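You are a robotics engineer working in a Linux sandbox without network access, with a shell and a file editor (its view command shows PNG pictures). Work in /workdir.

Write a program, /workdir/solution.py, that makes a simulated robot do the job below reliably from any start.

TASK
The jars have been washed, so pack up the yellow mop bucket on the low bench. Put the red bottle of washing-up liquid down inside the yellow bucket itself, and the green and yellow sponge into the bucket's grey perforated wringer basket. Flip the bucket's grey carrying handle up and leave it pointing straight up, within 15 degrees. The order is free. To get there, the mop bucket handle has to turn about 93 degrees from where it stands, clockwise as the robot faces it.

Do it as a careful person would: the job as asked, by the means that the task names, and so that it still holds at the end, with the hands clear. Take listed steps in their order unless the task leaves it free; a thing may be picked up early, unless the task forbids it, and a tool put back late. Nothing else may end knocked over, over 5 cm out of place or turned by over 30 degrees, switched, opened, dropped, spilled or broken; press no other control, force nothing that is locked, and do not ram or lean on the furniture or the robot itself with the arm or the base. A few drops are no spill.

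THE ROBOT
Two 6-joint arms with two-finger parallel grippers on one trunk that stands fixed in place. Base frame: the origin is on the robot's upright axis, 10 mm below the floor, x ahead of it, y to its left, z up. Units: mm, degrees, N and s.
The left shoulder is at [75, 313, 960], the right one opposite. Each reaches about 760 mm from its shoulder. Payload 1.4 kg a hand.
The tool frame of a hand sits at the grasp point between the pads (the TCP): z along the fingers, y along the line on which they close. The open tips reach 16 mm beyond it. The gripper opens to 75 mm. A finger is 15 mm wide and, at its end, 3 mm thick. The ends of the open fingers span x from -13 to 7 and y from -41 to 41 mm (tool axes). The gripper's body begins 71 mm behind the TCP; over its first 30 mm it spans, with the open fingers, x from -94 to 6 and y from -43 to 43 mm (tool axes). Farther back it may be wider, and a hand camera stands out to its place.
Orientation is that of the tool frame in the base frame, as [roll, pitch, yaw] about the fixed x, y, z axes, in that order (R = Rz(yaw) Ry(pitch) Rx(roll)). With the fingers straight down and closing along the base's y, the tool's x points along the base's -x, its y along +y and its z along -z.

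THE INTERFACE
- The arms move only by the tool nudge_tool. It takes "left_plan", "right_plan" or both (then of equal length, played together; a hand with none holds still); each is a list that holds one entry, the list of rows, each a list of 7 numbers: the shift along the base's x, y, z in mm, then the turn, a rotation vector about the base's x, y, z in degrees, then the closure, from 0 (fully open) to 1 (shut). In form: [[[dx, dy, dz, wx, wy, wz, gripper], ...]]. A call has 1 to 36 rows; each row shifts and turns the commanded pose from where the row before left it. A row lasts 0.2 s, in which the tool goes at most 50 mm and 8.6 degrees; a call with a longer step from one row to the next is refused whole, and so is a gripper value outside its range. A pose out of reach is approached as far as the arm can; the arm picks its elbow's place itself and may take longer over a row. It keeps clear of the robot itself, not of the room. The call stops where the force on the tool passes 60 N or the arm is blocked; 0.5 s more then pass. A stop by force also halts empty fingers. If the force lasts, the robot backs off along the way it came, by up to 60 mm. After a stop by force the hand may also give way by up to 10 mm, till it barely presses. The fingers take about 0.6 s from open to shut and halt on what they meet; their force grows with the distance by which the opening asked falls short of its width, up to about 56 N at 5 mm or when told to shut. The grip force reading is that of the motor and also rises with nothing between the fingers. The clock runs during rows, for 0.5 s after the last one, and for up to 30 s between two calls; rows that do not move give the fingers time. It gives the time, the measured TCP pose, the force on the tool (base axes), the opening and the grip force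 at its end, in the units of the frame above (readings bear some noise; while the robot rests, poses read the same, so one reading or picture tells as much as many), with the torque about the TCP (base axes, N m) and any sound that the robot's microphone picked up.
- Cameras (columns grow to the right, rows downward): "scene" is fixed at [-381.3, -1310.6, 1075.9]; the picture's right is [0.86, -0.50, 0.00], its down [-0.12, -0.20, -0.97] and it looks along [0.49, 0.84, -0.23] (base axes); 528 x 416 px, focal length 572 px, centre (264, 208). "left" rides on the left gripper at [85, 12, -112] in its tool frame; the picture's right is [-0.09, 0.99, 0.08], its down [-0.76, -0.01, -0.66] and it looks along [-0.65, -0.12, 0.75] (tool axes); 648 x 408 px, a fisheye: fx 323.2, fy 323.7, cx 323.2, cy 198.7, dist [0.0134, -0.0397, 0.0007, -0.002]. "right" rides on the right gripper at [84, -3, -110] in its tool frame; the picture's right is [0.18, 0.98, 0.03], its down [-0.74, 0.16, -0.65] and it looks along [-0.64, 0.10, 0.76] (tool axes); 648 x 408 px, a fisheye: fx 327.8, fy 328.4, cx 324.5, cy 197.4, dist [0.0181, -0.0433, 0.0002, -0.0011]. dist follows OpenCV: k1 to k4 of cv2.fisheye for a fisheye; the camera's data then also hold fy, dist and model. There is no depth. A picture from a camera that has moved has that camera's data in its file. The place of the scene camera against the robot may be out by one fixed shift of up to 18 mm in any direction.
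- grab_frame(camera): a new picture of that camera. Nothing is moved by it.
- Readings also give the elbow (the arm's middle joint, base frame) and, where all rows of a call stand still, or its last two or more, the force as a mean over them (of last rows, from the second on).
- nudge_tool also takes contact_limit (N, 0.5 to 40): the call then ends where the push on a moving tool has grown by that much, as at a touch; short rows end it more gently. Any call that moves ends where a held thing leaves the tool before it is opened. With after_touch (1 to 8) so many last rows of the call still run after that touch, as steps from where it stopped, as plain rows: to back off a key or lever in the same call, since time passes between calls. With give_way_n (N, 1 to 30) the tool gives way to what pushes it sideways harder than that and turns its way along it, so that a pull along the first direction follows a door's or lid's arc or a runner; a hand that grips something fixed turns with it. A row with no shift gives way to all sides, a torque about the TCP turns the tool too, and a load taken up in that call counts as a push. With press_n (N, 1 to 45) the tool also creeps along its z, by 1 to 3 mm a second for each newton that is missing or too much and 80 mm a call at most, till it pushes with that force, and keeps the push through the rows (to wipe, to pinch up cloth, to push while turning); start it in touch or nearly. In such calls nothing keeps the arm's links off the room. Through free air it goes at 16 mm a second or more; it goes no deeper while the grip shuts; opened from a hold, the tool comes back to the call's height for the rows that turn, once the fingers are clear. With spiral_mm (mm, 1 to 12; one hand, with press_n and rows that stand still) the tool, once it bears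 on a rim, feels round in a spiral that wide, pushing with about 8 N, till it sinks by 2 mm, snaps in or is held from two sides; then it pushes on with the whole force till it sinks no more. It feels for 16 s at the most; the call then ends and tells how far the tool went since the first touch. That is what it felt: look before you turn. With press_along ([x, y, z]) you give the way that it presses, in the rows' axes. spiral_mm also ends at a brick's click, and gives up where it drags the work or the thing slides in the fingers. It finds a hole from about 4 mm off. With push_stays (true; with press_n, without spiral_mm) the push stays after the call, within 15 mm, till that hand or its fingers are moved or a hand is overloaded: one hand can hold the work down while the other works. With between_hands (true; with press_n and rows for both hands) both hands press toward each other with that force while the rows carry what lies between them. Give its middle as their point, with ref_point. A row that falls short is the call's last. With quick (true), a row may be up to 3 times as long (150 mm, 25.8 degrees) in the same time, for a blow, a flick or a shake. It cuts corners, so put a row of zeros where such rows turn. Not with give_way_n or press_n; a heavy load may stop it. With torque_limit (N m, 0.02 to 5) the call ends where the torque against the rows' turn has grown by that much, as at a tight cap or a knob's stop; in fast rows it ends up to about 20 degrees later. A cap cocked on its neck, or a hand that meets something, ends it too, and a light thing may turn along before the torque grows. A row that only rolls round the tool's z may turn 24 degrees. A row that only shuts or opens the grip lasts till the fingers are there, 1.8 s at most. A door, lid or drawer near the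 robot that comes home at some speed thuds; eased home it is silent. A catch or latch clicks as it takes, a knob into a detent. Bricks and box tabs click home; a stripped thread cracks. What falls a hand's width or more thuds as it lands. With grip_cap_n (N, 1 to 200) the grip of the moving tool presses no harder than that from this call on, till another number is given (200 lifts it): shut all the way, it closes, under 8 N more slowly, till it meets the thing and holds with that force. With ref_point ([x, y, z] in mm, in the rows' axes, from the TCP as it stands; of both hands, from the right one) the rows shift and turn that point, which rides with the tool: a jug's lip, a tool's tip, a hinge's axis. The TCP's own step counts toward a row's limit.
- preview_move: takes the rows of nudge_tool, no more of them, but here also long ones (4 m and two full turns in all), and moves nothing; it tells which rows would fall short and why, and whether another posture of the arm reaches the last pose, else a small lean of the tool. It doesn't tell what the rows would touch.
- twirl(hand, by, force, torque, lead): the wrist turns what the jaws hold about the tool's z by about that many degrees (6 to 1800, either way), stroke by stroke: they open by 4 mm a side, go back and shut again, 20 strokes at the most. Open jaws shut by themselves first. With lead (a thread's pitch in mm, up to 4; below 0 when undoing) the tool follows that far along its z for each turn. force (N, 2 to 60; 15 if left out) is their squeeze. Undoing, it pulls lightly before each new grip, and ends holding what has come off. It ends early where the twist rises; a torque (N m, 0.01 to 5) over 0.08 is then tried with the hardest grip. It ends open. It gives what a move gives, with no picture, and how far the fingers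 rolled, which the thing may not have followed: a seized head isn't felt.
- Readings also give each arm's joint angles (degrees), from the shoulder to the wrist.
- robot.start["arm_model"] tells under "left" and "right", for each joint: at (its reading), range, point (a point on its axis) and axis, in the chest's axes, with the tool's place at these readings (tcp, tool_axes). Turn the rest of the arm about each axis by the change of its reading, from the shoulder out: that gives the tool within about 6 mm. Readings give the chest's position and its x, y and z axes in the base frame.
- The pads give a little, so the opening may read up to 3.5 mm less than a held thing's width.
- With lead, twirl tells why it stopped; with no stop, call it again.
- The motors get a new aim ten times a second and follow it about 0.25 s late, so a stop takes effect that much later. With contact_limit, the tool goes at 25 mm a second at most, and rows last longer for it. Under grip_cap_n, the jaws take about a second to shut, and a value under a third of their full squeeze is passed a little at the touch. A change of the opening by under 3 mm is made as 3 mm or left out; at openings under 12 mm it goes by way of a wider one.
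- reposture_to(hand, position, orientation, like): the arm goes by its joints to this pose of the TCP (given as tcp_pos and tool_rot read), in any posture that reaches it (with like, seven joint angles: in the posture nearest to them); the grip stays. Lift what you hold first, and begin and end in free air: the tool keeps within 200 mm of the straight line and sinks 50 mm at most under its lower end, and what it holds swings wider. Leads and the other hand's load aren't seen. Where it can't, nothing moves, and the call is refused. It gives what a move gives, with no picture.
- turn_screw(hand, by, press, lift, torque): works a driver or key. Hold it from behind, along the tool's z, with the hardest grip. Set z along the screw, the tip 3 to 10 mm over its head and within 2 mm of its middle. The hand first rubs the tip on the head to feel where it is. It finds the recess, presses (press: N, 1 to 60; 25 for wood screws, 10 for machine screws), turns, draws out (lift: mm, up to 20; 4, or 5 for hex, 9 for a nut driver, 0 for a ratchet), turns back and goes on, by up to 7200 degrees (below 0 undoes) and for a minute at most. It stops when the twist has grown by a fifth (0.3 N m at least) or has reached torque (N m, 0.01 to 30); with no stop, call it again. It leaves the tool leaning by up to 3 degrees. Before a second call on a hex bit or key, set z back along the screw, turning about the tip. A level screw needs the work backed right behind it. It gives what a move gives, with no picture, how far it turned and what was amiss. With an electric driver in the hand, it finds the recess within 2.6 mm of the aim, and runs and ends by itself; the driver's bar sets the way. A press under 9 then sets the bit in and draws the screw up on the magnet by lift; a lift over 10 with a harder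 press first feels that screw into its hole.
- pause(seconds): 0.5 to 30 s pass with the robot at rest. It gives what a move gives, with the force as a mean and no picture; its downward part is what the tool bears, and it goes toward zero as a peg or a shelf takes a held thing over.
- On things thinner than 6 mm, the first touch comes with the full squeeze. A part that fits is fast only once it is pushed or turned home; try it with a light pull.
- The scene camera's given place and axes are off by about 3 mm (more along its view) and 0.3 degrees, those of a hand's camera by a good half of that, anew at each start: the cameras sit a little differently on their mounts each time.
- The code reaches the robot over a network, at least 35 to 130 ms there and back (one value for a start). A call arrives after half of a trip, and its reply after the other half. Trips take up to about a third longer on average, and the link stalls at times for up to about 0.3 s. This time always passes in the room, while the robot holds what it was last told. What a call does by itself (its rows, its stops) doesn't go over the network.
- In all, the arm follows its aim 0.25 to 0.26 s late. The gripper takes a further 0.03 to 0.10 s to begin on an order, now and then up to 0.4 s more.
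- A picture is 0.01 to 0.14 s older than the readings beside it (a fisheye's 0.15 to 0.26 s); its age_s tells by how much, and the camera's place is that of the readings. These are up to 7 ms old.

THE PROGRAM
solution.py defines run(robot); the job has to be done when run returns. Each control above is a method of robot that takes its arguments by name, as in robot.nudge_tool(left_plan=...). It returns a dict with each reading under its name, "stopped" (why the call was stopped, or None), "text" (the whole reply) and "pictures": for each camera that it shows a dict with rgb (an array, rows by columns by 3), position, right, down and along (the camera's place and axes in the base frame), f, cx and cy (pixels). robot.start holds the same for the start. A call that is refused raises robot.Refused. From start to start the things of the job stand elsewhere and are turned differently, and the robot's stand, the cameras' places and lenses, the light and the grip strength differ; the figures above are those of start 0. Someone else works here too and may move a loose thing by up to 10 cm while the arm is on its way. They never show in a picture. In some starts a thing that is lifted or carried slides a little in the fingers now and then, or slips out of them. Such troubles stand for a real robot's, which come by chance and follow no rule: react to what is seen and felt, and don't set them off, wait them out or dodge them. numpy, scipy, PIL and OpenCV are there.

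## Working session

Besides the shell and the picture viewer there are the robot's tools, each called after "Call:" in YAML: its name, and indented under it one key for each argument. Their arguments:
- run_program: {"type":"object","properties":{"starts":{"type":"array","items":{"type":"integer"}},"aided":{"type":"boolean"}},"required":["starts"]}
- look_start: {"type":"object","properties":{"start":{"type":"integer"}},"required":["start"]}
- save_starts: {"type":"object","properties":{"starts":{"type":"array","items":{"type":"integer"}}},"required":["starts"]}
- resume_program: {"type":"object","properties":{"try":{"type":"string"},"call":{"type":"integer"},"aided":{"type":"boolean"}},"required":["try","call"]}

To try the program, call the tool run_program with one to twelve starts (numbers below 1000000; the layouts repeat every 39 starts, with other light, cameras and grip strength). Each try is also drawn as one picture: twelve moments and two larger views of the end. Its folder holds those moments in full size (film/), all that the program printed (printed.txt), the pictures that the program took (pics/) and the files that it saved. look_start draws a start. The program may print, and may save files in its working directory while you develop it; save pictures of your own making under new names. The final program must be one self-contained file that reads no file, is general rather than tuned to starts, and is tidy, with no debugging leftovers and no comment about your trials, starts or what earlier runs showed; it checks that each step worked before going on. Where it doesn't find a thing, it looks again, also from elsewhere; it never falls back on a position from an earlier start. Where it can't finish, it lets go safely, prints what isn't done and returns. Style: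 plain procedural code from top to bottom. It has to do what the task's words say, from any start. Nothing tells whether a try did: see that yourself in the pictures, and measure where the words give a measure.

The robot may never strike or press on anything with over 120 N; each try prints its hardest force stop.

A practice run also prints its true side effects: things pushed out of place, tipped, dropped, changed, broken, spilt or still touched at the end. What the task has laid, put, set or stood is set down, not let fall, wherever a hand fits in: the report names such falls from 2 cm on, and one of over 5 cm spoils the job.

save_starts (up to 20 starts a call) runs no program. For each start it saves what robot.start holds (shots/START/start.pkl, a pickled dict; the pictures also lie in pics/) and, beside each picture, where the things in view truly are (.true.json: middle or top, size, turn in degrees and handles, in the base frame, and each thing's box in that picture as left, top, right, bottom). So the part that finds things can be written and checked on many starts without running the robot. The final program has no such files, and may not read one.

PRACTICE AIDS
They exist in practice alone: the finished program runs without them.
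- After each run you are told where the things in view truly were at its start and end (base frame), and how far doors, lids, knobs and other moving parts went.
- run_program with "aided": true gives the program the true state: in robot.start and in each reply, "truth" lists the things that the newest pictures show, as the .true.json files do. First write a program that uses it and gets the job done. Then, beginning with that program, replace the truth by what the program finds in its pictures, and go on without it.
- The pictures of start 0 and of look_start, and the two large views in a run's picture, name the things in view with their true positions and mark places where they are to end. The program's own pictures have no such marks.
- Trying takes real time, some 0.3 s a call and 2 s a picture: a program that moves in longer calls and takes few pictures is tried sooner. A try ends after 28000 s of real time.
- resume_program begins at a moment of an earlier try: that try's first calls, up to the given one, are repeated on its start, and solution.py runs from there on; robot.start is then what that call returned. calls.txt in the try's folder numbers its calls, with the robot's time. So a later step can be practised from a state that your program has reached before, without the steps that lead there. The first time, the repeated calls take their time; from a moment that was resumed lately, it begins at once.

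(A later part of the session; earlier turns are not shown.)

```bash
cd /workdir && cat src/e_room.py src/f_things.py
```

```text
# ---------------------------------------------------------------- room to move

def box_gap(*beyond):
    """The signed distance to a box, from how far a point lies beyond it along each axis."""
    beyond = np.array(np.broadcast_arrays(*beyond))
    return np.sqrt((np.maximum(beyond, 0) ** 2).sum(0)) + np.minimum(beyond.max(0), 0)


def ellipse_gap(x, y, a, b):
    k = np.hypot(x / a, y / b) + 1e-9
    return k * (k - 1) / (np.hypot(x / a ** 2, y / b ** 2) + 1e-11)


def bucket_gap(points):
    """The distance from points in the bucket's frame to the bucket with its basket."""
    x, y, z = np.moveaxis(points, -1, 0)
    wall = ellipse_gap(x, y, *WALL_TOP[:2]) + 0.075 * np.maximum(WALL_TOP[2] - z, 0)
    r = np.hypot(x - BASKET_X, y)
    up_basket = np.clip(0.31 * (r - 63) + 0.95 * (z - 156), 0, 139)
    from_clips = np.minimum(abs(x - BASKET_X), abs(y) + 99 * (x < 0))
    return np.min([box_gap(abs(wall) - 2, z - 270), box_gap(abs(wall - 4) - 6, abs(z - 262) - 8),
                   np.hypot(r - 63 - 0.31 * up_basket, z - 156 - 0.95 * up_basket) - 2,
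                   box_gap(r - 63, abs(z - 155) - 2), box_gap(abs(r - 108) - 4, abs(z - 287) - 4),
                   box_gap(abs(r - 118) - 13, from_clips - 25, abs(z - 276) - 14),
                   box_gap(abs(abs(x) - 190) - 12, abs(y) - 16, abs(z - 250) - 20)], axis=0)


def handle_gap(points):
    """The distance from points in the handle's frame to the handle."""
    x, y, z = np.moveaxis(points, -1, 0)
    return box_gap(abs(ellipse_gap(x, y, *HANDLE[:2])) - HANDLE_BAR[0], y - 8, abs(z) - HANDLE_BAR[1])


def hand_balls(width):
    """The gripper as balls (x, y, z, radius) in the tool's frame. The first 12 are its fingertips."""
    tip = [(4, 2, 13, 2), (-6, 2, 14, 2), (4, 3, 2, 3), (-13, 3, 1, 3), (3, 5, -10, 4), (-19, 4, -11, 4)]
    finger = [(1, 7, -24, 6), (-28, 5, -26, 5), (0, 10, -39, 8), (-42, 6, -42, 6), (-2, 12, -57, 10),
              (-25, 12, -58, 10), (-48, 11, -58, 10), (-68, 9, -58, 8), (-88, 6, -62, 6)]
    fingers = (np.array(tip + finger)[:, None] + [0, width / 2, 0, 0]) * [[1, 1, 1, 1], [1, -1, 1, 1]]
    body = [(x, y, -81, 12) for x in (-6, -27, -48, -69) for y in (-36, -12, 12, 36) if abs(y) > 12 or x in (-6, -69)]
    motor = [(-44, 0, z, 32) for z in (-112, -142, -172)]
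    camera = [(x, 0, -128 + x / 12, 7) for x in (0, 20, 40, 60)] + [(88, 0, -118, 22)]
    return np.vstack([fingers.reshape(-1, 4), body, motor, camera])


def arm_balls(hand, q, width):
    """Centres, measured from the grasp point, and radii of balls that fill the gripper, the wrist and the forearm."""
    tool, (elbow, pitch, yaw, motor) = arm_shape(hand, q)
    balls = hand_balls(width)
    links = [motor, (yaw + pitch) / 2] + [pitch + s * (elbow - pitch) for s in (0, 0.15, 0.3, 0.5, 0.7)]
    centres = np.concatenate([carry(tool, balls[:, :3]), np.stack(links, -2)], -2)
    return centres - tool[..., None, :3, 3], np.r_[balls[:, 3], [38] * len(links)]


def thing_balls(name):
    """Centres and radii of balls that fill a thing, about its middle."""
    if name == 'sponge':
        return vec(*np.meshgrid([-40, -14, 14, 40], [-25, 0, 25], [-10, 10])).reshape(-1, 3), np.full(24, 5)
    body = vec(*np.meshgrid([-14, 14], [0], [-92, -65, -38, -10, 18])).reshape(-1, 3)
    return np.vstack([body, vec(0, 0, [50, 75, 100])]), np.r_[[25] * 10, 25, 17, 15]


def gaps(w, points, angle=None, skip=None):
    """How far points are from the bucket, from its handle, from the bench, and from all else but the thing `skip`:
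    the robot's trunk and shoulders, the screens that hang over the back of the bench, the jar and the bottle."""
    local = carry(inv(bucket_pose(w['state'])), points)
    (x, y, z), height = np.moveaxis(points, -1, 0), local[..., 2]
    others = [box_gap(x - 175, abs(y) - 420, abs(z - 835) - 38) - 15, np.hypot(x, y) - 75,
              box_gap(np.hypot(x - ARM_BASE['left'][0], abs(y) - ARM_BASE['left'][1]) - 55, abs(z - 935) - 65),
              box_gap(590 - np.hypot(x, y), 750 - height)]
    if w['jar'] is not None:
        beside = np.hypot(x - w['jar'][0], y - w['jar'][1]) - np.interp(height, *JAR)
        others.append(box_gap(beside, height - JAR[0][-1]))
    if w['bottle'] is not None and skip != 'bottle':
        x, y, z = np.moveaxis(carry(inv(w['bottle']), points), -1, 0)
        others.append(box_gap(np.hypot(x, y) - np.interp(z, [20, 80], [38, 15]), abs(z) - 113))
    on_handle = carry(inv(handle_frame(w['handle'] if angle is None else angle)), local)
    return np.array([bucket_gap(local), handle_gap(on_handle), height - 3, np.min(others, axis=0)])


def room(w, hand, T, width, angle=None, skip=None):
    """For poses of the tool: the degrees that the joints have to spare, and the gaps of each ball of the arm."""
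    q, spare = joints_for(w, hand, T)
    points, radii = arm_balls(hand, q + w['state'][SLOT[hand][:6]], width)
    return spare, gaps(w, points + T[..., None, :3, 3], angle, skip) - radii


def lack(value, wanted):
    return np.maximum(0, wanted - value)


def optimise(cost, low, high, rounds=60, size=120):
    """Differential evolution within bounds. `cost` takes all candidates at once."""
    random = np.random.default_rng(0)
    crowd = random.uniform(low, high, (8 * size, len(low)))
    costs = cost(crowd)
    crowd, costs = crowd[np.argsort(costs)[:size]], np.sort(costs)[:size]
    for _ in range(rounds):
        leaders = crowd[random.choice(np.argsort(costs)[:size // 6], size)]
        step = leaders - crowd + random.permutation(crowd) - random.permutation(crowd)
        step *= random.uniform(0.3, 0.9, (size, 1)) * (random.random(crowd.shape) < 0.9)
        trial = np.clip(crowd + step, low, high)
        trial_costs = cost(trial)
        better = trial_costs < costs
        crowd[better], costs[better] = trial[better], trial_costs[better]
    return crowd[costs.argmin()], costs.min()


# ---------------------------------------------------------------- seeing the bottle, the sponge and the jar

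def thing_solids(name):
    """A thing's convex parts about its middle, each with how much of it shows the thing's colour."""
    if name == 'sponge':
        corners = np.array([[45, 25], [40, 30]])[:, None] * [[1, 1], [1, -1], [-1, 1], [-1, -1]]
        return [(share, vec(corners[..., :1], corners[..., 1:], z).reshape(-1, 3))
                for share, z in ((0.4, [-14, 9]), (1.0, [9, 15]))]
    around = np.arange(0, 360, 22.5)
    boxy = 1 + 0.07 * sin(2 * around[:, None]) ** 2 * [1, 1, 0]
    rings = [ring(size, around) * (boxy if size[0] > size[1] else 1) - 112 * UP for size in BOTTLE]
    parts = (0.8, rings[:2]), (LABEL, rings[1:3]), (0.9, rings[2:6]), (0.9, rings[5:7]), (0, rings[7:])
    return [(share, np.vstack(part)) for share, part in parts]


def thing_outline(w, view, name, T):
    """The part of a view that a thing covers in a pose."""
    in_camera = inv(camera_pose(w['state'], view)) @ T
    return outline(view, [carry(in_camera, points) for _, points in thing_solids(name)])


def bucket_parts(w, view):
    """Which part of the bucket shows in each pixel of a view."""
    return draw_bucket(view, inv(camera_pose(w['state'], view)) @ bucket_pose(w['state']), w['handle'])


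def fringe(mask, size):
    """The pixels that lie from half of this size to all of it outside a mask."""
    outer, inner = (cv2.dilate((mask > 0.5).astype(np.uint8), np.ones((side, side))) for side in (2 * size - 1, size))
    return outer > inner


def patches(w, view, name):
    """The pixels of the patches of a thing's colours that stand out from their surroundings, the clearest first."""
    clear, found = view['free'] * (cv2.dilate(bucket_parts(w, view), np.ones((5, 5))) == 0), []
    for key, least, step in SHADES[name]:
        _, labels, stats, _ = cv2.connectedComponentsWithStats((view[key] * clear > least).astype(np.uint8))
        for i in np.nonzero(stats[1:, 4] >= 40)[0] + 1:
            inside, around = labels == i, fringe(labels == i, 9) & (clear > 0)
            contrast = np.median(view[key][inside]) - np.median(view[key][around].tolist() or [1])
            found.append((contrast / step, np.argwhere(inside)[:, ::-1]))
    return [pixels for contrast, pixels in sorted(found, key=lambda entry: -entry[0]) if contrast > 1]


def misfits(name, shares, paint, foam, shade, tipped, sheen):
    """How badly each pixel suits the background and each solid. Sheen can hide the sponge's green. That of a tipped
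    sponge can look olive, and then only its deeper shade tells it from the foam. Which way round the bottle lies
    shows by its bright label."""
    misfit = (paint - shares[:, None, None]) ** 2
    if name == 'sponge':
        misfit[0] = np.maximum(misfit[0], 0.4 * foam ** 2)
        misfit[1] = (0.4 + 0.2 * paint) * (1 - foam) ** 2 + 0.05 * paint
        misfit[2] *= 0.15 - 0.12 * foam if tipped else 0.6 * foam + (1 - foam) * (1 - 0.88 * sheen)
        misfit[2] += 0.4 * foam * np.clip(2 - 5 * shade, 0, 1) * tipped
    else:
        misfit[2] += 0.4 * (1 - paint) * (shade > 0.1) * tipped
    return misfit


def fit_thing(w, view, name, patch, poses, low, high, sheen=False):
    """The pose, out of `poses(p)`, whose outline matches a patch best, and how well (1 is perfect)."""
    to_camera, solids = inv(camera_pose(w['state'], view)), thing_solids(name)
    inside = np.zeros_like(view['free'])
    inside[patch[:, 1], patch[:, 0]] = 1
    bucket = cv2.dilate(bucket_parts(w, view), np.ones((5, 5))) > 0
    middle = poses(np.add(low, high)[None] / 2)[0]
    whole = project(view, carry(to_camera @ middle, np.vstack([points for _, points in solids])))
    tipped = abs(middle[2, 2]) < 0.5
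    scale = 60 / np.ptp(0.8 * whole if tipped else patch, axis=0).max()
    offset = 70 - scale * patch.mean(0)
    shade = np.percentile(view['light'][inside > 0], 90) - view['light']
    window = (shade < -0.35) & (name == 'sponge')  # daylight can look as green as the sponge
    colour, yellow, shade, free, bucket, inside = (
        cv2.warpAffine(image.astype(np.float32), np.c_[scale * np.eye(2), offset], (140, 140))
        for image in (view[name] * ~window, view['yellow'], shade, view['free'], bucket, inside))
    level = np.clip(np.percentile(view[name][patch[:, 1], patch[:, 0]], 70), 0.12, 0.4 if tipped else 1)
    ground = np.clip(np.percentile(colour[fringe(inside, 15)].tolist() or [0], 85), 0, 0.7 * level)
    paint = np.clip(4 * (colour - ground) / (level - ground) - 1.2, 0, 1)
    paint = paint * ((name == 'bottle') | (yellow < 0.42))
    eye = inv(to_camera)[:2, 3]
    in_front = np.linalg.norm(middle[:2, 3] - eye) < np.linalg.norm(w['state'][:2] - eye) - 40
    seen = (free > 0.5) & ((bucket < 0.5) | (paint > 0.6) | in_front & (yellow > 0.5))
    foam = np.clip(4 * yellow - 0.8, 0, 1) * (1 - bucket / 2)
    shares = np.array([0, *(share for share, _ in solids)])
    misfit = misfits(name, shares, paint, foam, shade, tipped, sheen) * seen

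    def drawings(p):
        """For each pose, the number of the solid that shows in each pixel."""
        parts = [carry(to_camera @ poses(p), points) for _, points in solids]
        corners = [np.round(16 * (scale * project(view, part) + offset)).astype(np.int32) for part in parts]
        for i, order in enumerate(np.argsort([-np.linalg.norm(part.mean(1), axis=1) for part in parts], axis=0).T):
            drawn = np.zeros(seen.shape, np.uint8)
            for k in order.tolist():
                cv2.fillConvexPoly(drawn, cv2.convexHull(corners[k][i]), k + 1, 8, 4)
            yield drawn

    def misses(drawn):
        return np.take_along_axis(misfit, drawn[None], 0)[0]

    p, _ = optimise(lambda p: np.array([misses(drawn).sum() for drawn in drawings(p)]), low, high, 30, 12 * len(low))
    drawn = next(drawings(p[None]))
    coloured = shares[drawn]
    unsure = (coloured == LABEL) | (drawn == 4) & tipped  # a lying bottle's neck can mirror the window
    zone = seen & ((coloured + inside > 0) | tipped & (foam * np.minimum(2 - 5 * shade, 1) > 0.6)) & ~unsure
    match = 1 - misses(drawn)[zone].sum() / (misfit[0][zone].sum() + 1)
    in_view, spill = coloured[seen].sum() / (coloured.sum() + 1), np.mean(paint[fringe(drawn, 11)].tolist() or [0])
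    dull_label = tipped * np.mean((shade > 0.1)[seen & (coloured == LABEL)].tolist() or [0])
    return poses(p[None])[0], match - lack(in_view, 0.6) - lack(0.25, spill) - lack(0.65, dull_label)


def spot_thing(w, view, name):
    """The pose of a thing that rests on the bench, or None if the view does not show it. The foot of the lying
    bottle looks like a standing one, so a pose counts for more the more of the red it explains."""
    eye, bench, best = camera_pose(w['state'], view), w['state'][2] + 3, (0, 0, None)
    for patch in patches(w, view, name):
        rays = sight(view, patch) @ eye[:3, :3].T
        ray = unit(rays.mean(0))
        for rank, (tipped, height, patch_height) in enumerate(RESTS[name]):
            distance = (bench + patch_height - eye[2, 3]) / min(ray[2], -1e-3)
            spot = (eye[:3, 3] + distance * ray)[:2]
            from_bucket = ellipse_gap(*(spot - w['state'][:2]) @ bucket_pose(w['state'])[:2, :2], *FOOT[:2])
            area = len(patch) * (distance / view['f']) ** 2
            if 300 < area < 16000 and 0 < from_bucket < 480 and np.hypot(spot[0], abs(spot[1]) - 300) < 780:
                resting, slack = shift((bench + height) * UP) @ turn(tipped), 95 if name == 'bottle' and rank else 60
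                T, match = fit_thing(w, view, name, patch, lambda p: shift(p * [1, 1, 0]) @ turn(p * UP) @ resting,
                                     [*spot - slack, -180], [*spot + slack, 180])
                as_before = w[name] is not None and np.linalg.norm((T - w[name])[:3, 3]) < 40
                merit = match - 0.05 * (rank > 0) + 0.12 * (as_before and name == 'bottle')
                red = (name == 'bottle') * (thing_outline(w, view, name, T) * view['free'] * (view[name] > 0.3)).sum()
                if merit > 0.72:
                    best = max(best, (merit + 0.3 * np.log1p(red), merit, T), key=lambda entry: entry[0])
        if best[1] > 0.8:
            break
    return best[2]


def refit_thing(w, view, name):
    """The shift by which a close view shows a thing to be off its believed place, or None if it is not near that.
    One view tells little about distance, so the shift along the line of sight hardly exceeds that across it."""
    eye, middle = camera_pose(w['state'], view), w[name][:3, 3]
    covered = thing_outline(w, view, name, w[name]) * view['free']
    if covered.sum() < 200:
        return np.zeros(3)
    line = unit(middle - eye[:3, 3])
    right = unit(np.cross(eye[:3, 1], line))

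    def poses(p):
        moved = np.c_[p[:, :2], p[:, 2] * (3 + np.hypot(p[:, 0], p[:, 1]))] @ [right, np.cross(line, right), line]
        return shift(middle + moved) @ turn(p[:, 3:] * UP) @ shift(-middle) @ w[name]

    slack, flat_view = np.array([42, 42, 1, 5]), line[2] > -0.65
    T, match = fit_thing(w, view, name, np.argwhere(covered)[:, ::-1], poses, -slack, slack, flat_view)
    return T[:3, 3] - middle if match > 0.4 else None


def spot_swivel(w, view):
    """The pose in the hand of the bottle that hangs by its cap."""
    tool = tool_pose(w, view['camera'])
    covered = thing_outline(w, view, 'bottle', tool @ w['held'])
    return inv(tool) @ fit_thing(w, view, 'bottle', np.argwhere(covered)[:, ::-1],
                                 lambda p: tool @ turn(p) @ w['held'], [-5, -40, -5], [5, 40, 5])[0]


def spot_slide(w, view):
    """How far the held bottle has slid down, by where its red neck meets its cap; 0 if that does not show."""
    in_camera, drops = inv(view['mount']) @ w['held'], np.arange(-15, 45)
    facing = atan2(*inv(in_camera)[1::-1, 3]) + np.arange(-24, 25, 8)
    lines = ring(BOTTLE[7], facing) - (112 + drops[:, None, None]) * UP
    red = sample(view['bottle'], project(view, carry(in_camera, lines))).mean(1)
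    steps = np.correlate(red, np.repeat([-1, 0, 1], [7, 1, 7]) / 7)
    return drops[7 + steps.argmax()] if steps.max() > 0.22 else 0


def sponge_comes_along(before, after):
    """Tells if the sponge's green shows in the same place between the fingers in two views."""
    between = vec(*np.meshgrid([-45, 45], [-35, 35], [-30, 45])).reshape(-1, 3)
    zone = outline(after, [carry(inv(after['mount']), between)]) * after['free']
    first, second = (cv2.morphologyEx((view['sponge'] > 0.08) * zone, cv2.MORPH_OPEN, np.ones((15, 15))) > 0
                     for view in (before, after))
    return (first & second).sum() > 0.75 * (first | second).sum() + 200


def shows_in(w, view, name, place):
    """Tells if a thing's colours show inside the basket or inside the bucket itself. Against the bucket's yellow,
    the bottle's cap will do."""
    in_camera = inv(camera_pose(w['state'], view)) @ bucket_pose(w['state'])
    rim, x, part, size = (BASKET_RIM, BASKET_X, 5, 18) if place == 'basket' else (WALL_TOP, 0, 2, 12)
    inside = outline(view, [carry(in_camera, ring(rim, np.arange(0, 360, 10), x))]) * (bucket_parts(w, view) == part)
    inside = cv2.erode(inside, np.ones((5, 5))) * view['free'] > 0
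    if name == 'sponge':
        shows = (view['sponge'] > 0.08) | (view['yellow'] > 0.4)
    else:
        red, light = (view[key] - np.median(view[key][inside].tolist() or [0]) for key in ('bottle', 'light'))
        shows = red > 0.25 if place == 'basket' else (red > 0.18) | (view['yellow'] < 0.3) & (light > 0)
    pixels = int(size * view['f'] / np.linalg.norm(carry(in_camera, vec([x], 0, 200)))) + 1
    disc = cv2.getStructuringElement(cv2.MORPH_ELLIPSE, (pixels, pixels))
    return bool(view['tracked'] and cv2.erode((shows & inside).astype(np.uint8), disc).any())


def in_basket(w, height):
    """The point at a height over the middle of the basket's floor."""
    return carry(bucket_pose(w['state']), vec([BASKET_X], 0, BASKET_FLOOR[2] + height))[0]


def spot_bottle_in_basket(w, views):
    """The pose, with its foot in the basket, in which the bottle best explains the red there; and how well."""
    floor, around, solids, evidence = in_basket(w, 0), np.arange(0, 360, 15), thing_solids('bottle'), []
    for view in views:
        to_camera = inv(camera_pose(w['state'], view))
        low, rim, wide = (carry(to_camera @ bucket_pose(w['state']), ring(size, around, BASKET_X))
                          for size in (BASKET_FLOOR, BASKET_RIM, np.add(BASKET_RIM, 50)))
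        red = (view['bottle'] > 0.3) * outline(view, [np.r_[low, wide]]) * view['free'] > 0
        hidden = outline(view, [np.r_[low, rim]]) > outline(view, [rim])
        evidence.append((view, to_camera, red, ~red & ~hidden & (view['free'] > 0)))

    def poses(p):
        return shift(floor + p[:, :3]) @ turn(p[:, 3:] * [1, 1, 0]) @ turn(p[:, 3:] * UP) @ shift(112 * UP)

    def misses(T):
        count = 0
        for view, to_camera, red, not_red in evidence:
            foot, label, body, neck, cap = (carry(to_camera @ T, points) for _, points in solids)
            coloured, label, cap = (outline(view, parts) > 0 for parts in ([foot, body, neck], [label], [cap]))
            count += np.count_nonzero(red & (~coloured & ~label | cap) | not_red & coloured & ~label & ~cap)
        return count

    p, cost = optimise(lambda p: np.array([misses(T) for T in poses(p)]),
                       [-80, -80, 0, -70, -70, -110], [80, 80, 70, 70, 70, 110], 70, 60)
    return poses(p[None])[0], 1 - cost / (1 + sum(red.sum() for _, _, red, _ in evidence))


def spot_jar(w, views):
    """The middle of the big jar's foot, from its dark outline and its bright lid, or None if it is out of view."""
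    grid = vec(*np.meshgrid(np.arange(200, 900, 8), np.arange(-850, 100, 8)), w['state'][2]).reshape(-1, 3)
    grid, score = grid[np.linalg.norm(grid - w['state'][:3], axis=1) > 330, None], 0
    z = np.linspace(0, 320, 14)
    r = np.interp(z, *JAR)
    radii, heights, dark = np.r_[r, r, [JAR[1][-1]] * 24], np.r_[z, z, [JAR[0][-1]] * 24], np.r_[[1] * 28, [-1] * 24]
    for view in views:
        eye = camera_pose(w['state'], view)
        x, y, height = np.moveaxis(eye[:3, 3] - grid, -1, 0)
        spread = np.degrees(np.arccos(np.clip((r + np.gradient(r, z) * (height - z)) / np.hypot(x, y), -1, 1)))
        angles = atan2(y, x) + np.c_[spread, -spread, np.tile(np.arange(0, 360, 15), (len(grid), 1))]
        light = np.where(view['free'] > 0, view['light'], np.nan)
        inner, outer = (project(view, carry(inv(eye), grid + vec(size * cos(angles), size * sin(angles), heights)))
                        for size in (radii - 9, radii + 9))
        inner, outer = sample(light, np.clip([inner, outer], 0, np.subtract(light.shape[::-1], 1)), 0)
        score = score + np.nansum(np.clip(dark * (outer - inner), -0.25, 0.25) - 0.06, axis=1)
    return grid[score.argmax(), 0] if score.max() > 0 else None


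def spot_handle(w, views):
    """The angle from upright at which a smooth grey bar with two edges shows best, and how clearly."""
    angles, score = np.arange(-93, 93.1, 1.0), 0
    frames = bucket_pose(w['state']) @ handle_frame(angles)
    line = carry(frames, ring(HANDLE, np.linspace(195, 345, 61)))
    along, up = unit(np.gradient(line, axis=1)), frames[:, None, :3, 2]
    for view in views:
        eye = camera_pose(w['state'], view)
        normal = unit(np.cross(along, line - eye[:3, 3]))
        half = np.hypot(HANDLE_BAR[0] * (normal * np.cross(along, up)).sum(-1), HANDLE_BAR[1] * (normal * up).sum(-1))
        middle, edge = (project(view, carry(inv(eye), line + s * half[..., None] * normal)) for s in (0, 1))
        across, colours = edge - middle, np.log(cv2.GaussianBlur(view['rgb'].astype(np.float32), (0, 0), 0.8) + 10)
        pixels = np.array([middle + s * (across + 3 * unit(across)) for s in (0, -1, 1)])
        inside, *beside = np.stack([sample(channel, pixels) for channel in cv2.split(colours)], -1)
        contrast = np.clip([np.linalg.norm(side - inside, axis=-1) for side in beside], 0, 0.4).mean(0)
        rough = np.clip(np.linalg.norm(np.gradient(inside, axis=1), axis=-1), 0, 0.2)
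        merit = contrast - 0.12 - 2 * rough - 0.5 * np.clip(sample(view['yellow'], middle) - 0.4, 0, 1)
        score = score + (merit * sample(view['free'], middle, 0)).sum(1)
    return angles[score.argmax()], score.max()
```

```bash
cd /workdir && cat src/g_move.py src/h_plan.py
```

```text
# ---------------------------------------------------------------- moving an arm
# A step that goes wrong raises RuntimeError; attempt() then frees the hand, looks again and has another go.

def grab(robot, w, camera):
    return make_view(w, camera, robot.grab_frame(camera=camera)['pictures'][camera])


def look(robot, w, camera):
    """A new picture. It also updates the filter, and finds the bucket again if that has been moved. Unless a hand
    may have done that, the bucket now belongs where it is."""
    view, before = grab(robot, w, camera), w['state'][:3].copy()
    view['tracked'] = track_bucket(w, view)
    if view['tracked'] is False:
        others = [grab(robot, w, name) for name in (SIDE if camera == 'scene' else ['scene'])]
        plainly_gone = camera == 'scene' and view['share'] < 0.3
        if plainly_gone or not any(track_bucket(w, other) for other in others):
            search_bucket(w, [view, *others])
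    moved = w['state'][:3] - before
    if np.linalg.norm(moved) > 25 and not w['touching']:
        w['home'] = w['home'] + moved
    return view


def within_limits(q):
    return np.clip(q + FLEX * np.clip(JOINT_MIN[2] - q[..., 2:3], 0, JOINT_MIN[2] - ELBOW_BEND), JOINT_MIN, JOINT_MAX)


def sag(w, hand, q):
    """The degrees by which the joints give for each newton that the held thing weighs."""
    heights = (arm_shape(hand, q[..., None, :] + 0.1 * np.eye(7, 6))[0] @ w['held'])[..., 2, 3] / 1000
    return np.degrees((heights[..., 6:] - heights[..., :6]) / np.radians(0.1) / STIFFNESS)


def reset_arm(robot, w, hand):
    """Orders an arm to where it is, with its elbow bent the right way, so that its commanded pose is known.
    `goal` is what the joints are meant to read; `lead` and `trim` are added to it against friction."""
    q = np.clip(joints_now(w, hand), JOINT_MIN + 3, JOINT_MAX - 0.5)
    aim, like = arm_shape(hand, q)[0], list(w['read'][hand + '_joint angles'])
    like[1], like[3], like[4] = q[1:4].tolist()
    angles = Rotation.from_matrix(aim[:3, :3]).as_euler('xyz', degrees=True).tolist()
    w[hand].update(aim=read_pose(w, hand), goal=q, lead=np.zeros(6), trim=np.zeros(6), weight=0)
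    with suppress(robot.Refused):
        w['read'].update(robot.reposture_to(hand=hand, position=aim[:3, 3].tolist(), orientation=angles, like=like))
        w[hand]['aim'] = aim


def send(robot, w, hand, aims):
    """Plays commanded poses as rows."""
    arm, read = w[hand], w['read']
    aims = np.array([arm['aim'], *aims])
    rows = np.c_[np.diff(aims[:, :3, 3], axis=0), turn_between(aims[:-1], aims[1:]), [arm['grip']] * (len(aims) - 1)]
    for i in range(0, len(rows), 36):
        read.update(robot.nudge_tool(**{hand + '_plan': [rows[i:i + 36].tolist()]}))
        arm['aim'] = aims[min(i + 36, len(rows))]
        if read['stopped'] or 'out of reach' in read['text']:
            why = read['stopped'] or 'a pose is out of reach'
            reset_arm(robot, w, hand)
            raise RuntimeError(why)


def follow(robot, w, hand, goals, speed, weight=None):
    """Takes the joints through these readings, easing in and out, with orders that allow for friction and load."""
    arm = w[hand]
    if w['read'][hand + '_joint angles'][3] < ELBOW_BEND + 2:
        reset_arm(robot, w, hand)
    orders = [arm_joints(hand, arm['aim'])]
    fine = np.vstack([np.linspace(a, b, 13)[1:] for a, b in zip([arm['goal'], *goals], goals)])
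    for q, load in zip(fine, np.linspace(arm['weight'], arm['weight'] if weight is None else weight, len(fine))):
        step = q - arm['goal']
        arm.update(lead=np.clip(arm['lead'] + 2 * step, -FRICTION, FRICTION), goal=q, weight=load,
                   trim=arm['trim'] * np.exp(-abs(step).max() / 4))
        orders.append(q + arm['lead'] + arm['trim'] - (load * sag(w, hand, q) if load else 0))
    orders = within_limits(np.array(orders))
    poses = arm_shape(hand, orders)[0]
    steps = np.max([np.linalg.norm(np.diff(poses[:, :3, 3], axis=0), axis=1), 5 * abs(np.diff(orders, axis=0)).max(1),
                    5 * np.linalg.norm(turn_between(poses[:-1], poses[1:]), axis=1)], axis=0)
    way = np.r_[0, np.cumsum(steps + 1e-6)]
    eased = way[-1] * (1 - cos(np.linspace(0, 180, int(8 * way[-1] / speed) + 3)[1:])) / 2
    send(robot, w, hand, arm_shape(hand, np.column_stack([np.interp(eased, way, joint) for joint in orders.T]))[0])


def reachable(w, hand, T):
    """The joint readings for a pose, or as near to it as the arm reaches."""
    return within_limits(joints_for(w, hand, T)[0])


def slide(robot, w, hand, T, speed=90, weight=None):
    """Moves the tool straight to a pose."""
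    start, s = true_pose(w['state'], hand, w[hand]['goal']), np.linspace(0, 1, 9)[1:, None]
    line = pose((turn(s * turn_between(start, T)) @ start)[:, :3, :3], start[:3, 3] + s * (T - start)[:3, 3])
    follow(robot, w, hand, reachable(w, hand, line), speed, weight)


def lag(w, hand):
    """How far the tool is from where it was sent."""
    return (read_pose(w, hand) - arm_shape(hand, w[hand]['goal'])[0])[:3, 3]


def settle(robot, w, hand):
    """Trims the orders till the tool is where it was sent, and tells if it got there. A heavy thing in the hand
    is first weighed, by how the joints give."""
    arm = w[hand]
    for go in range(3 + bool(arm['weight'])):
        miss, weight = joints_now(w, hand) - arm['goal'], arm['weight']
        if not 2.5 < np.linalg.norm(lag(w, hand)) < 45:
            break
        if weight and go == 0:
            give = sag(w, hand, arm['goal']) / FRICTION
            weight = np.clip(weight + miss / FRICTION @ give / (give @ give), 1, 15)
        else:
            stretched = arm['goal'][2] < JOINT_MIN[2] + 8
            arm['trim'] = np.clip(arm['trim'] - miss + stretched * miss[2] * FLEX, -2.5, 2.5)
        follow(robot, w, hand, [arm['goal']], 60, weight)
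    return np.linalg.norm(lag(w, hand)) < 12


def relax(robot, w, hand, weight=None):
    """Orders the arm to where it is, so that it no longer presses on anything."""
    w[hand]['trim'] = np.zeros(6)
    follow(robot, w, hand, [joints_now(w, hand)], 60, weight)


def move_in(robot, w, hand, T):
    """Slides to a pose with little room round it, and makes sure that the hand gets there."""
    slide(robot, w, hand, T)
    if not settle(robot, w, hand):
        relax(robot, w, hand)
        raise RuntimeError('the hand is caught on something')


def set_grip(robot, w, hand, width):
    """Orders an opening. A soft thing that gives way can be reported as lost, so the readings have to tell."""
    if w[hand]['grip'] != 1 - width / OPEN:
        w[hand]['grip'] = 1 - width / OPEN
        with suppress(RuntimeError):
            send(robot, w, hand, [w[hand]['aim']])


def holds(w, hand):
    return w['read'][hand + '_width'] > 8 and w['read'][hand + '_grasp_force'] > 0.8


def check_hold(robot, w):
    """Makes sure that the thing is still held, and gives how far it has newly slid down in the fingers. A narrow
    opening tells that they are left with the bottle's nozzle."""
    hand, name = w['holding']
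    if not holds(w, hand):
        w['holding'], w['dropped'] = None, name
        raise RuntimeError(f'the {name} has slipped out')
    if name != 'bottle':
        return 0
    by_nozzle = w['read'][hand + '_width'] < 22
    slid = NOZZLE - inv(w['held'])[2, 3] if by_nozzle else spot_slide(w, grab(robot, w, hand))
    w['held'] = w['held'] @ shift(-slid * UP)
    return slid


def travel(robot, w, hand, goal):
    """Takes the joints to a goal through free air, by a detour if something is in the way. The bottle goes slowly
    and upright, or it would swivel and work its way out of the fingers."""
    start, width = w[hand]['goal'], w['read'][hand + '_width']
    carried = w['holding'][1] if w['holding'] and w['holding'][0] == hand else None

    def least_gap(T):
        least = room(w, hand, T, width, skip=carried)[1].min(-1)
        if carried:
            points, radii = thing_balls(carried)
            least = np.minimum(least, (gaps(w, carry(T @ w['held'], points), skip=carried) - radii).min(-1))
        return least

    def path(via):
        corners = start, via[:, :6], via[:, 6:], goal
        q = np.concatenate([np.linspace(a, b, 9)[1:] for a, b in zip(corners, corners[1:])])
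        if carried == 'bottle':
            T = true_pose(w['state'], hand, q[:-1])
            axis = (T @ w['held'])[..., :3, 2]
            righted = turn(unit(np.cross(axis, UP)) * tilt_of(axis)[..., None]) @ T
            q[:-1] = reachable(w, hand, pose(righted[..., :3, :3], T[..., :3, 3]))
        return q

    def judge(via):
        q = path(via)
        T = true_pose(w['state'], hand, q)
        from_ends = np.linalg.norm((T[:, :, None] - ends)[..., :3, 3], axis=-1)
        least, wanted = least_gap(T), (end_gaps[:, None, None] - 3 + 0.25 * from_ends).min(-1)
        near, tight = (lack(least, np.minimum(wanted, margin)) for margin in (45, 18))
        near[0] += (carried == 'bottle') * lack(5, tilt_of((T @ w['held'])[..., :3, 2]))
        strides = np.diff(q, axis=0, prepend=np.broadcast_to(start, q[:1].shape)) * [1, 1, 0.8, 0.5, 0.4, 0.25]
        return (near + tight * (5 + tight)).sum((0, 1)) + np.sqrt((strides ** 2).sum((0, 2))), near.max(), tight.max()

    ends = true_pose(w['state'], hand, np.array([start, goal]))
    end_gaps, direct = least_gap(ends), np.linspace(start, goal, 4)[1:3]
    via = direct.reshape(1, 12)
    for leeway, rounds, want in (([25, 55, 45, 45, 25, 30], 60, 1), ([55, 60, 60, 60, 30, 60], 150, 2)):
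        if judge(via)[want] > 2:
            bounds = np.clip(direct + np.outer([-1, 1], leeway)[:, None], JOINT_MIN + 5, JOINT_MAX - 5)
            detour = optimise(lambda p: judge(p)[0], *bounds.reshape(2, 12), rounds, 48)[0][None]
            via = min(via, detour, key=lambda p: judge(p)[0])
    if judge(via)[2] > 10:
        raise RuntimeError('the arm has no free way')
    follow(robot, w, hand, path(via)[:, 0], {None: 200, 'sponge': 140, 'bottle': 85}[carried])


# ---------------------------------------------------------------- choosing poses
# Each planner lets `optimise` judge many candidates p at once, by the reach and the room that they leave.

def bearing(hand, point):
    return atan2(point[..., 1] - ARM_BASE[hand][1], point[..., 0] - ARM_BASE[hand][0])


def span(hand, point):
    return np.hypot(*(point - ARM_BASE[hand])[:2])


def nearest_hand(point):
    return min(SIDE, key=lambda hand: span(hand, point))


def attitude(heading, lean, slope, roll):
    """A tool that points down, and is then rolled, leant sideways and sloped toward a heading."""
    return (turn(vec(0, 0, heading)) @ turn(vec(0, -slope, 0)) @ turn(vec(lean, 0, 0)) @ turn(vec(0, 0, -roll))
            @ np.diag([-1.0, 1, -1, 1]))


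def rising(T, slant, heights):
    """Poses on a way up from T."""
    return shift(np.reshape(heights, (-1, 1, 1)) * vec(slant[:, 0], slant[:, 1], 1)) @ T


def plan_view(w, hand, target, distance, roll=0):
    """Joint readings at which the hand's camera looks down on a point, as steeply as the arm allows."""
    def cost(q):
        T = true_pose(w['state'], hand, q)
        ray = target - (T @ w['mount'][hand])[:, :3, 3]
        hidden = sum(lack(gaps(w, target - (1 - share) * ray)[3], 200 * share) for share in (0.1, 0.2, 0.3))
        astray = np.linalg.norm(unit(ray) - T[:, :3, :3] @ [-sin(22), 0, cos(22)], axis=1)
        too_far = np.linalg.norm(ray, axis=1) - distance
        misses = np.array([30 * astray, too_far / 20, (q[:, 4] - 90) / 8, (q[:, 5] - roll) / 10])
        cramped = lack(room(w, hand, T, OPEN)[1].min((0, 2)), 50)
        return (misses ** 2).sum(0) + 100 * unit(ray)[:, 2] + hidden + 3 * cramped

    azimuth = np.clip(bearing(hand, target) * SIDE[hand], -35, 90) * SIDE[hand]
    return optimise(cost, [azimuth - 25, -10, 26, -60, 50, -100], [azimuth + 25, 110, 150, 82, 130, 100], 60, 48)[0]


def plan_wipe(w, hand, stroke):
    """The cost and the poses of a wipe in which one open fingertip comes down on the sponge, as near to its
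    middle as it reaches, and takes it along by a stroke."""
    top = sponge_top(w)[0][:3, 3]
    toward = unit((ARM_BASE[hand] - top) * [1, 1, 0])
    course = top + np.array([(-28, 0, 70), (-28, 0, 14), (0, 0, -7), (0, 1, -7), (0, 1, 70)]) @ [toward, stroke, UP]

    def judge(p):
        way = (shift(course[:, None] + p[:, 3:4] * toward) @ attitude(bearing(hand, top), *p.T[:3])
               @ shift(vec(-6, np.copysign(39, p[:, 4]), -15)))
        spare, arm = room(w, hand, way, OPEN)
        fault = lack(spare.min(0), 0.8) + lack(arm.min((0, 1, 3)), 20) / 4
        return 10 * fault + p[:, 3] + ((p[:, :3] / [40, 40, 100]) ** 2).sum(1), way

    p, cost = optimise(lambda p: judge(p)[0], [-50, -30, -115, 0, -1], [50, 70, 115, 55, 1])
    return cost, judge(p[None])[1][:, 0]


def plan_push(w, hand, spot, stroke, on_bucket=True):
    """The cost of a push with the shut fingertips, and the ways up from its beginning and its end."""
    heights = np.array([0, 20, 45, 70, 95, 125])[:, None, None]
    after = dict(w, state=w['state'] + np.r_[on_bucket * stroke, np.zeros(25)])

    def judge(p):
        run_up = ((heights > 0) * p[:, 3:4] + heights * p[:, 4:]) * unit(stroke)
        way = shift(spot + heights * UP - run_up) @ attitude(bearing(hand, spot), *p.T[:3]) @ shift([0, 0, -12])
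        spare, arm = room(w, hand, way, 0)
        end_spare, end = room(after, hand, shift(stroke) @ way, 0)
        arm = np.minimum(arm, end)
        arm[3, 0] = np.minimum(arm[3, 0], room(w, hand, shift(stroke / 2) @ way[0], 0)[1][3])
        least = np.minimum(arm[:2, 0, :, 16:].min((0, 2)), arm[:2, 1:].min((0, 1, 3)))
        fault = (lack(least, 10) + lack(np.r_[spare, end_spare].min(0), 1) + lack(arm[3].min((0, 2)), 25) / 3
                 + lack(arm[2, ..., 30:].min((0, 2)), 15) / 6)
        comfort = lack(least, 25) + 0.4 * lack(end[:2, 0, :, 30:].min((0, 2)), 50)
        return 6 * fault + comfort + ((p / [30, 30, 60, 30, 0.3]) ** 2).sum(1), way

    p, cost = optimise(lambda p: judge(p)[0], [-50, -30, -115, 0, -0.1], [50, 70, 115, 40, 0.5], 60, 54)
    way = judge(p[None])[1][:, 0]
    return cost, way, shift(stroke - 15 * unit(stroke)) @ way


def plan_drag(w, hand, stroke):
    """The cost and the pose of a pinch on the bucket's rim, as near as may be to the point that leads the stroke."""
    bucket = bucket_pose(w['state'])
    x, y, _ = stroke @ bucket[:3, :3]

    def judge(p):
        angle = atan2(y / RIM[1], x / RIM[0]) + p[:, 0]
        heading = atan2(sin(angle) / RIM[1], cos(angle) / RIM[0]) + np.copysign(90, p[:, 1])
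        T = bucket @ shift(ring(np.add(RIM, [-4, -4, 9]), angle)) @ attitude(heading, p[:, 2], p[:, 3], 0)
        spare, arm = room(w, hand, shift([[0 * UP], [70 * UP], [stroke], [stroke + 45 * UP]]) @ T, OPEN)
        least = np.minimum(arm[:, :2].min((0, 1, 3)), arm[3].min((0, 2)) - 12)
        return 5 * lack(least, 12) + 5 * lack(spare.min(0), 4) + ((p / [10, 9, 4, 20]) ** 2).sum(1), T

    p, cost = optimise(lambda p: judge(p)[0], [-85, -1, -12, -45], [85, 1, 12, 45], 40, 60)
    return cost, judge(p[None])[1][0]


def bottle_places(w, hand, held, p):
    """Ways out from the bottle standing in the bucket, their cost, and by how much they lack room."""
    middle = carry(bucket_pose(w['state']), vec(p[:, 0], p[:, 1], 119 + p[:, 3]))
    ahead = inv(held)[..., :3, 2] - inv(held)[..., :3, 0]
    heading = bearing(hand, middle) + p[:, 2] - atan2(ahead[..., 1], ahead[..., 0])
    way = rising(shift(middle) @ turn(vec(0, 0, heading)) @ inv(held), p[:, 4:], [0, 20, 45, 80, 130, 210, 308])
    spare, arm = room(w, hand, way, RELEASE['bottle'], skip='bottle')
    points, radii = thing_balls('bottle')
    bottle = gaps(w, carry(way @ held, points))[:2] - radii
    least = np.minimum(arm[:2].min((0, 1, 3)), bottle.min((0, 1, 3)) - 3)
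    fault = lack(least, 9) + lack(spare.min(0), 4) + lack(arm[3].min((0, 2)), 20)
    return way, lack(least, 25) + 5 * fault + 1.5 * p[:, 3] + 5 * (p[:, 4:] ** 2).sum(1), fault + 0.25 * p[:, 3]


def sponge_places(w, hand, held, p):
    """Ways out from the sponge with its low end on the basket's floor, their cost, and by how much they lack room.
    The fingers have to be about level with each other, or the sponge rides out again on the lower one."""
    floor = in_basket(w, 3)
    T = attitude(bearing(hand, floor), p[:, 3], p[:, 4], p[:, 5])
    points, radii = thing_balls('sponge')
    turned = carry(T @ held, points)
    offset = p[:, :3] - np.c_[turned.mean(1)[:, :2], (turned[..., 2] - radii).min(1)]
    x, y, z = np.moveaxis(turned + offset[:, None], -1, 0)
    way = rising(shift(floor + offset) @ T, p[:, 6:], [0, 15, 42, 63, 85, 115, 165])
    spare, arm = room(w, hand, way, RELEASE['sponge'])
    inside = (BASKET_FLOOR[0] + 0.33 * z - np.hypot(x, y) - radii).min(1)
    entry = (gaps(w, carry(way[2:] @ held, points))[:2] - radii).min((0, 1, 3))
    least = np.minimum(arm[:2].min((0, 1, 3)), np.minimum(inside + 6, entry + 3))
    tilt = np.degrees(np.arcsin(abs(T[:, 2, 1])))
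    fault = lack(least, 9) + lack(spare.min(0), 2) + lack(arm[3].min((0, 2)), 20) + 0.3 * lack(20, tilt)
    drift, height = (vec(p[:, 6], p[:, 7], 1) * T[:, :3, 1]).sum(1), z.mean(1)
    comfort = 0.3 * lack(least, 16) + 2 * (p[:, 6:] ** 2).sum(1) + (tilt / 12) ** 2 + (drift / 0.12) ** 2
    fall = 0.6 * p[:, 2] + 0.5 * height + 2 * lack(28, height)
    return way, comfort + fall + 10 * fault, fault + 0.4 * lack(8, p[:, 2]) + 0.3 * lack(45, height)


def bottle_grasps(w, hand, p):
    """Pinches of the standing bottle's cap, and their cost. A deep one leaves the cap the most room to slide, and
    the fingertips go deepest along the bottle's flat sides."""
    cap = carry(w['bottle'], vec([0], 0, CAP))
    T = shift(cap) @ attitude(bearing(hand, cap) + p[:, 0], 0, p[:, 1], 0) @ shift([5, 0, -3])
    depth = p[:, 2] * (5 + 7 * (T[:, :3, 1] @ w['bottle'][:3, 1]) ** 2)
    return shift(vec(0, 0, -depth)) @ T, (p[:, 0] / 60) ** 2 + 0.8 * lack(depth, 12)


def sponge_top(w):
    """A level frame on top of the sponge with x along it, and half its length that way."""
    sponge, half = w['sponge'], np.array([45, 30, 15])
    along = int(abs(sponge[2, 0]) > 0.7)
    heading = atan2(sponge[1, along], sponge[0, along])
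    return shift(sponge[:3, 3] + abs(sponge[2, :3]) @ half * UP) @ turn(heading * UP), half[along]


def sponge_grasps(w, hand, p):
    """Pinches across the sponge, from either end, and their cost: deep, square and central ones hold best."""
    (end, along, depth, lean, skew, slope), (top, half) = p.T, sponge_top(w)
    T = (top @ turn(vec(0, 0, 180 * (end > 0))) @ shift(vec(along * (half - 17), 0, -depth)) @ turn(vec(lean, 0, 0))
         @ attitude(skew, 0, slope, 0))
    return T, 1.5 * lack(depth, 13) + (lean / 4) ** 2 + (skew / 3) ** 2 + 3 * along ** 2 + (slope / 30) ** 2


GRASPS = {'bottle': (bottle_grasps, [-110, -25, 0], [110, 50, 1]),
          'sponge': (sponge_grasps, [-1, -1, 11, -12, -10, -45], [1, 1, 17, 12, 10, 55])}
PLACES = {'bottle': (bottle_places, [-140, -75, -130, 0, -0.3, -0.3], [-75, 75, 130, 25, 0.3, 0.3]),
          'sponge': (sponge_places, [-45, -45, 0, -50, -20, -118, -0.6, -0.6], [45, 45, 45, 50, 75, 118, 0.6, 0.6])}


def plan_grasp(w, hand, name):
    """The grasp that best suits both picking a thing up and putting it in, and by how much each lacks room."""
    (grasps, low, high), (places, place_low, place_high) = GRASPS[name], PLACES[name]

    def judge(p):
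        T, cost = grasps(w, hand, p[:, :len(low)])
        spare, arm = room(w, hand, np.array([T, T @ BACK, shift(70 * UP) @ T]), OPEN, skip=name)
        fault = (lack(spare.min(0), 2) + lack(arm[2].min((0, 2)), 3) + lack(arm[2, ..., 30:].min((0, 2)), 12)
                 + lack(arm[:2].min((0, 1, 3)), 10) + lack(arm[3].min((0, 2)), 20))
        comfort = (0.1 * lack(arm[[0, 1, 3]].min((0, 1, 3)), 50) + 0.1 * lack(spare.min(0), 15)
                   + 0.6 * lack(arm[3].min((0, 2)), 40)
                   + (0.5 + len(w['mishaps'])) * lack(arm[2, ..., 30:].min((0, 2)), 28))
        way, place_cost, place_fault = places(w, hand, inv(T) @ w[name], p[:, len(low):])
        turning = (name == 'bottle') * (turn_between(T, way[0])[:, 2] / 36) ** 2
        return cost + 12 * fault + comfort + place_cost + turning, T, fault, place_fault

    found = []
    for quarter in np.ndindex(2, 2):
        bounds = np.array([low + place_low, high + place_high])
        bounds[quarter, [0, 1]] = bounds[:, :2].mean(0)
        found.append(optimise(lambda p: judge(p)[0], *bounds, 7 * bounds.shape[1], 60))
    return [part[0] for part in judge(min(found, key=lambda entry: entry[1])[0][None])[1:]]


def plan_place(w, hand, name):
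    """The way out, in the bucket's frame, from where the held thing is best put down, and its lack of room."""
    places, low, high = PLACES[name]
    p, _ = optimise(lambda p: places(w, hand, w['held'], p)[1], low, high, 80, 150)
    way, _, fault = places(w, hand, w['held'], p[None])
    return inv(bucket_pose(w['state'])) @ way[:, 0], fault[0]


def plan_hoist(w, hand, middle):
    """The cost and the poses of a way on which the fallen bottle is hoisted by its cap, swivelling between the
    fingers till it hangs over the spot where its middle is to stand; also the pose in which it then hangs."""
    axis, progress, end = w['bottle'][:3, 2], np.linspace(0, 1, 7)[:, None], middle + 131 * UP
    start = w['bottle'][:3, 3] + (CAP - 2) * axis - 2 * UP
    caps = (shift(end + (start - end) * vec(cos(90 * progress), cos(90 * progress), 1 - sin(90 * progress)))
            @ turn(atan2(axis[1], axis[0]) * UP) @ turn(vec(0, tilt_of(axis) * (1 - 0.78 * progress), 0)))

    def judge(p):
        way = caps @ attitude(p[:, 0] + progress * p[:, 1], 0, (1 - progress) * p[:, 2] + progress * p[:, 3], 0)
        spare, arm = room(w, hand, np.r_[way, way[:1] @ BACK], OPEN, skip='bottle')
        fault = lack(spare.min(0), 2) + lack(arm[2].min((0, 2)), 2) + lack(arm[[0, 1, 3]].min((0, 1, 3)), 12)
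        return 10 * fault + ((p[:, 1:] / [30, 60, 15]) ** 2).sum(1), way

    p, cost = optimise(lambda p: judge(p)[0], [-60, -60, -95, -20], [240, 60, 95, 40])
    return cost, judge(p[None])[1][:, 0], caps[-1, 0] @ turn(p[1] * UP) @ inv(caps[0, 0]) @ w['bottle']


def handle_stroke(w, hand, p, angles):
    """Poses in which the edge of the shut fingers bears on the handle at these angles; also how steeply that edge
    meets it, and the way outward from the bow. p holds the spot on the bow, the tool's attitude and its change."""
    frames, face = bucket_pose(w['state']) @ handle_frame(angles), np.sign(w['handle'])
    spot = carry(frames, ring(np.add(HANDLE, [HANDLE_BAR[0], HANDLE_BAR[0], -face * HANDLE_BAR[1]]), p[:, 0] - 90))
    out = unit(vec(sin(p[:, 0]) / HANDLE[0], -cos(p[:, 0]) / HANDLE[1], 0)) @ np.swapaxes(frames[:, :3, :3], 1, 2)
    lift = face * frames[:, None, :3, 2]
    progress = np.clip(1 - abs(angles) / 75, 0, 1)[:, None, None]
    T = attitude(bearing(hand, spot), *np.moveaxis(p[:, 1:4] + progress * p[:, 4:], -1, 0))
    middles = carry(T, np.array([[7.0, 7, 0], [7, -7, 0], [-17, 5, 0], [-17, -5, 0]]))
    edges = middles - carry(T, np.array([[6.0, 3, 15], [6, -3, 15], [-8, 3, 16], [-8, -3, 16]]))
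    normal = np.cross(np.cross(out, lift), edges.mean(2))
    first = (middles * normal[:, :, None]).sum(-1).argmax(-1)[..., None, None]
    middle, edge = (np.take_along_axis(points, first, 2)[:, :, 0] for points in (middles, edges))
    return shift(spot - middle) @ T, atan2((edge * lift).sum(-1), (edge * out).sum(-1)), out


def plan_handle(w, hand):
    """The cost and the p of the best stroke that wedges under the handle and swings it upright."""
    angles = w['handle'] * np.array([1, 1, 0.8, 0.55, 0.3, 0])

    def cost(p):
        T, ramp, out = handle_stroke(w, hand, p, angles)
        T[0] = shift(30 * out[0]) @ T[0]
        spare, arm = room(w, hand, T, 0, angles[:, None])
        return (abs(ramp[0] - 10 - 0.62 * abs(angles[0])) + lack(30, abs(ramp[-1] - 10)) + 5 * lack(spare.min(0), 5)
                + 2 * lack(np.minimum(arm[0], arm[1] + 3)[..., 16:].min((0, 2)), 12)
                + 2 * lack(arm[2:].min((0, 1, 3)), 30) + ((p / [20, 300, 300, 80, 20, 20, 20]) ** 2).sum(1))

    return optimise(cost, [-62, -70, -30, -115, -50, -50, -50], [62, 70, 80, 115, 50, 50, 50])[::-1]
```

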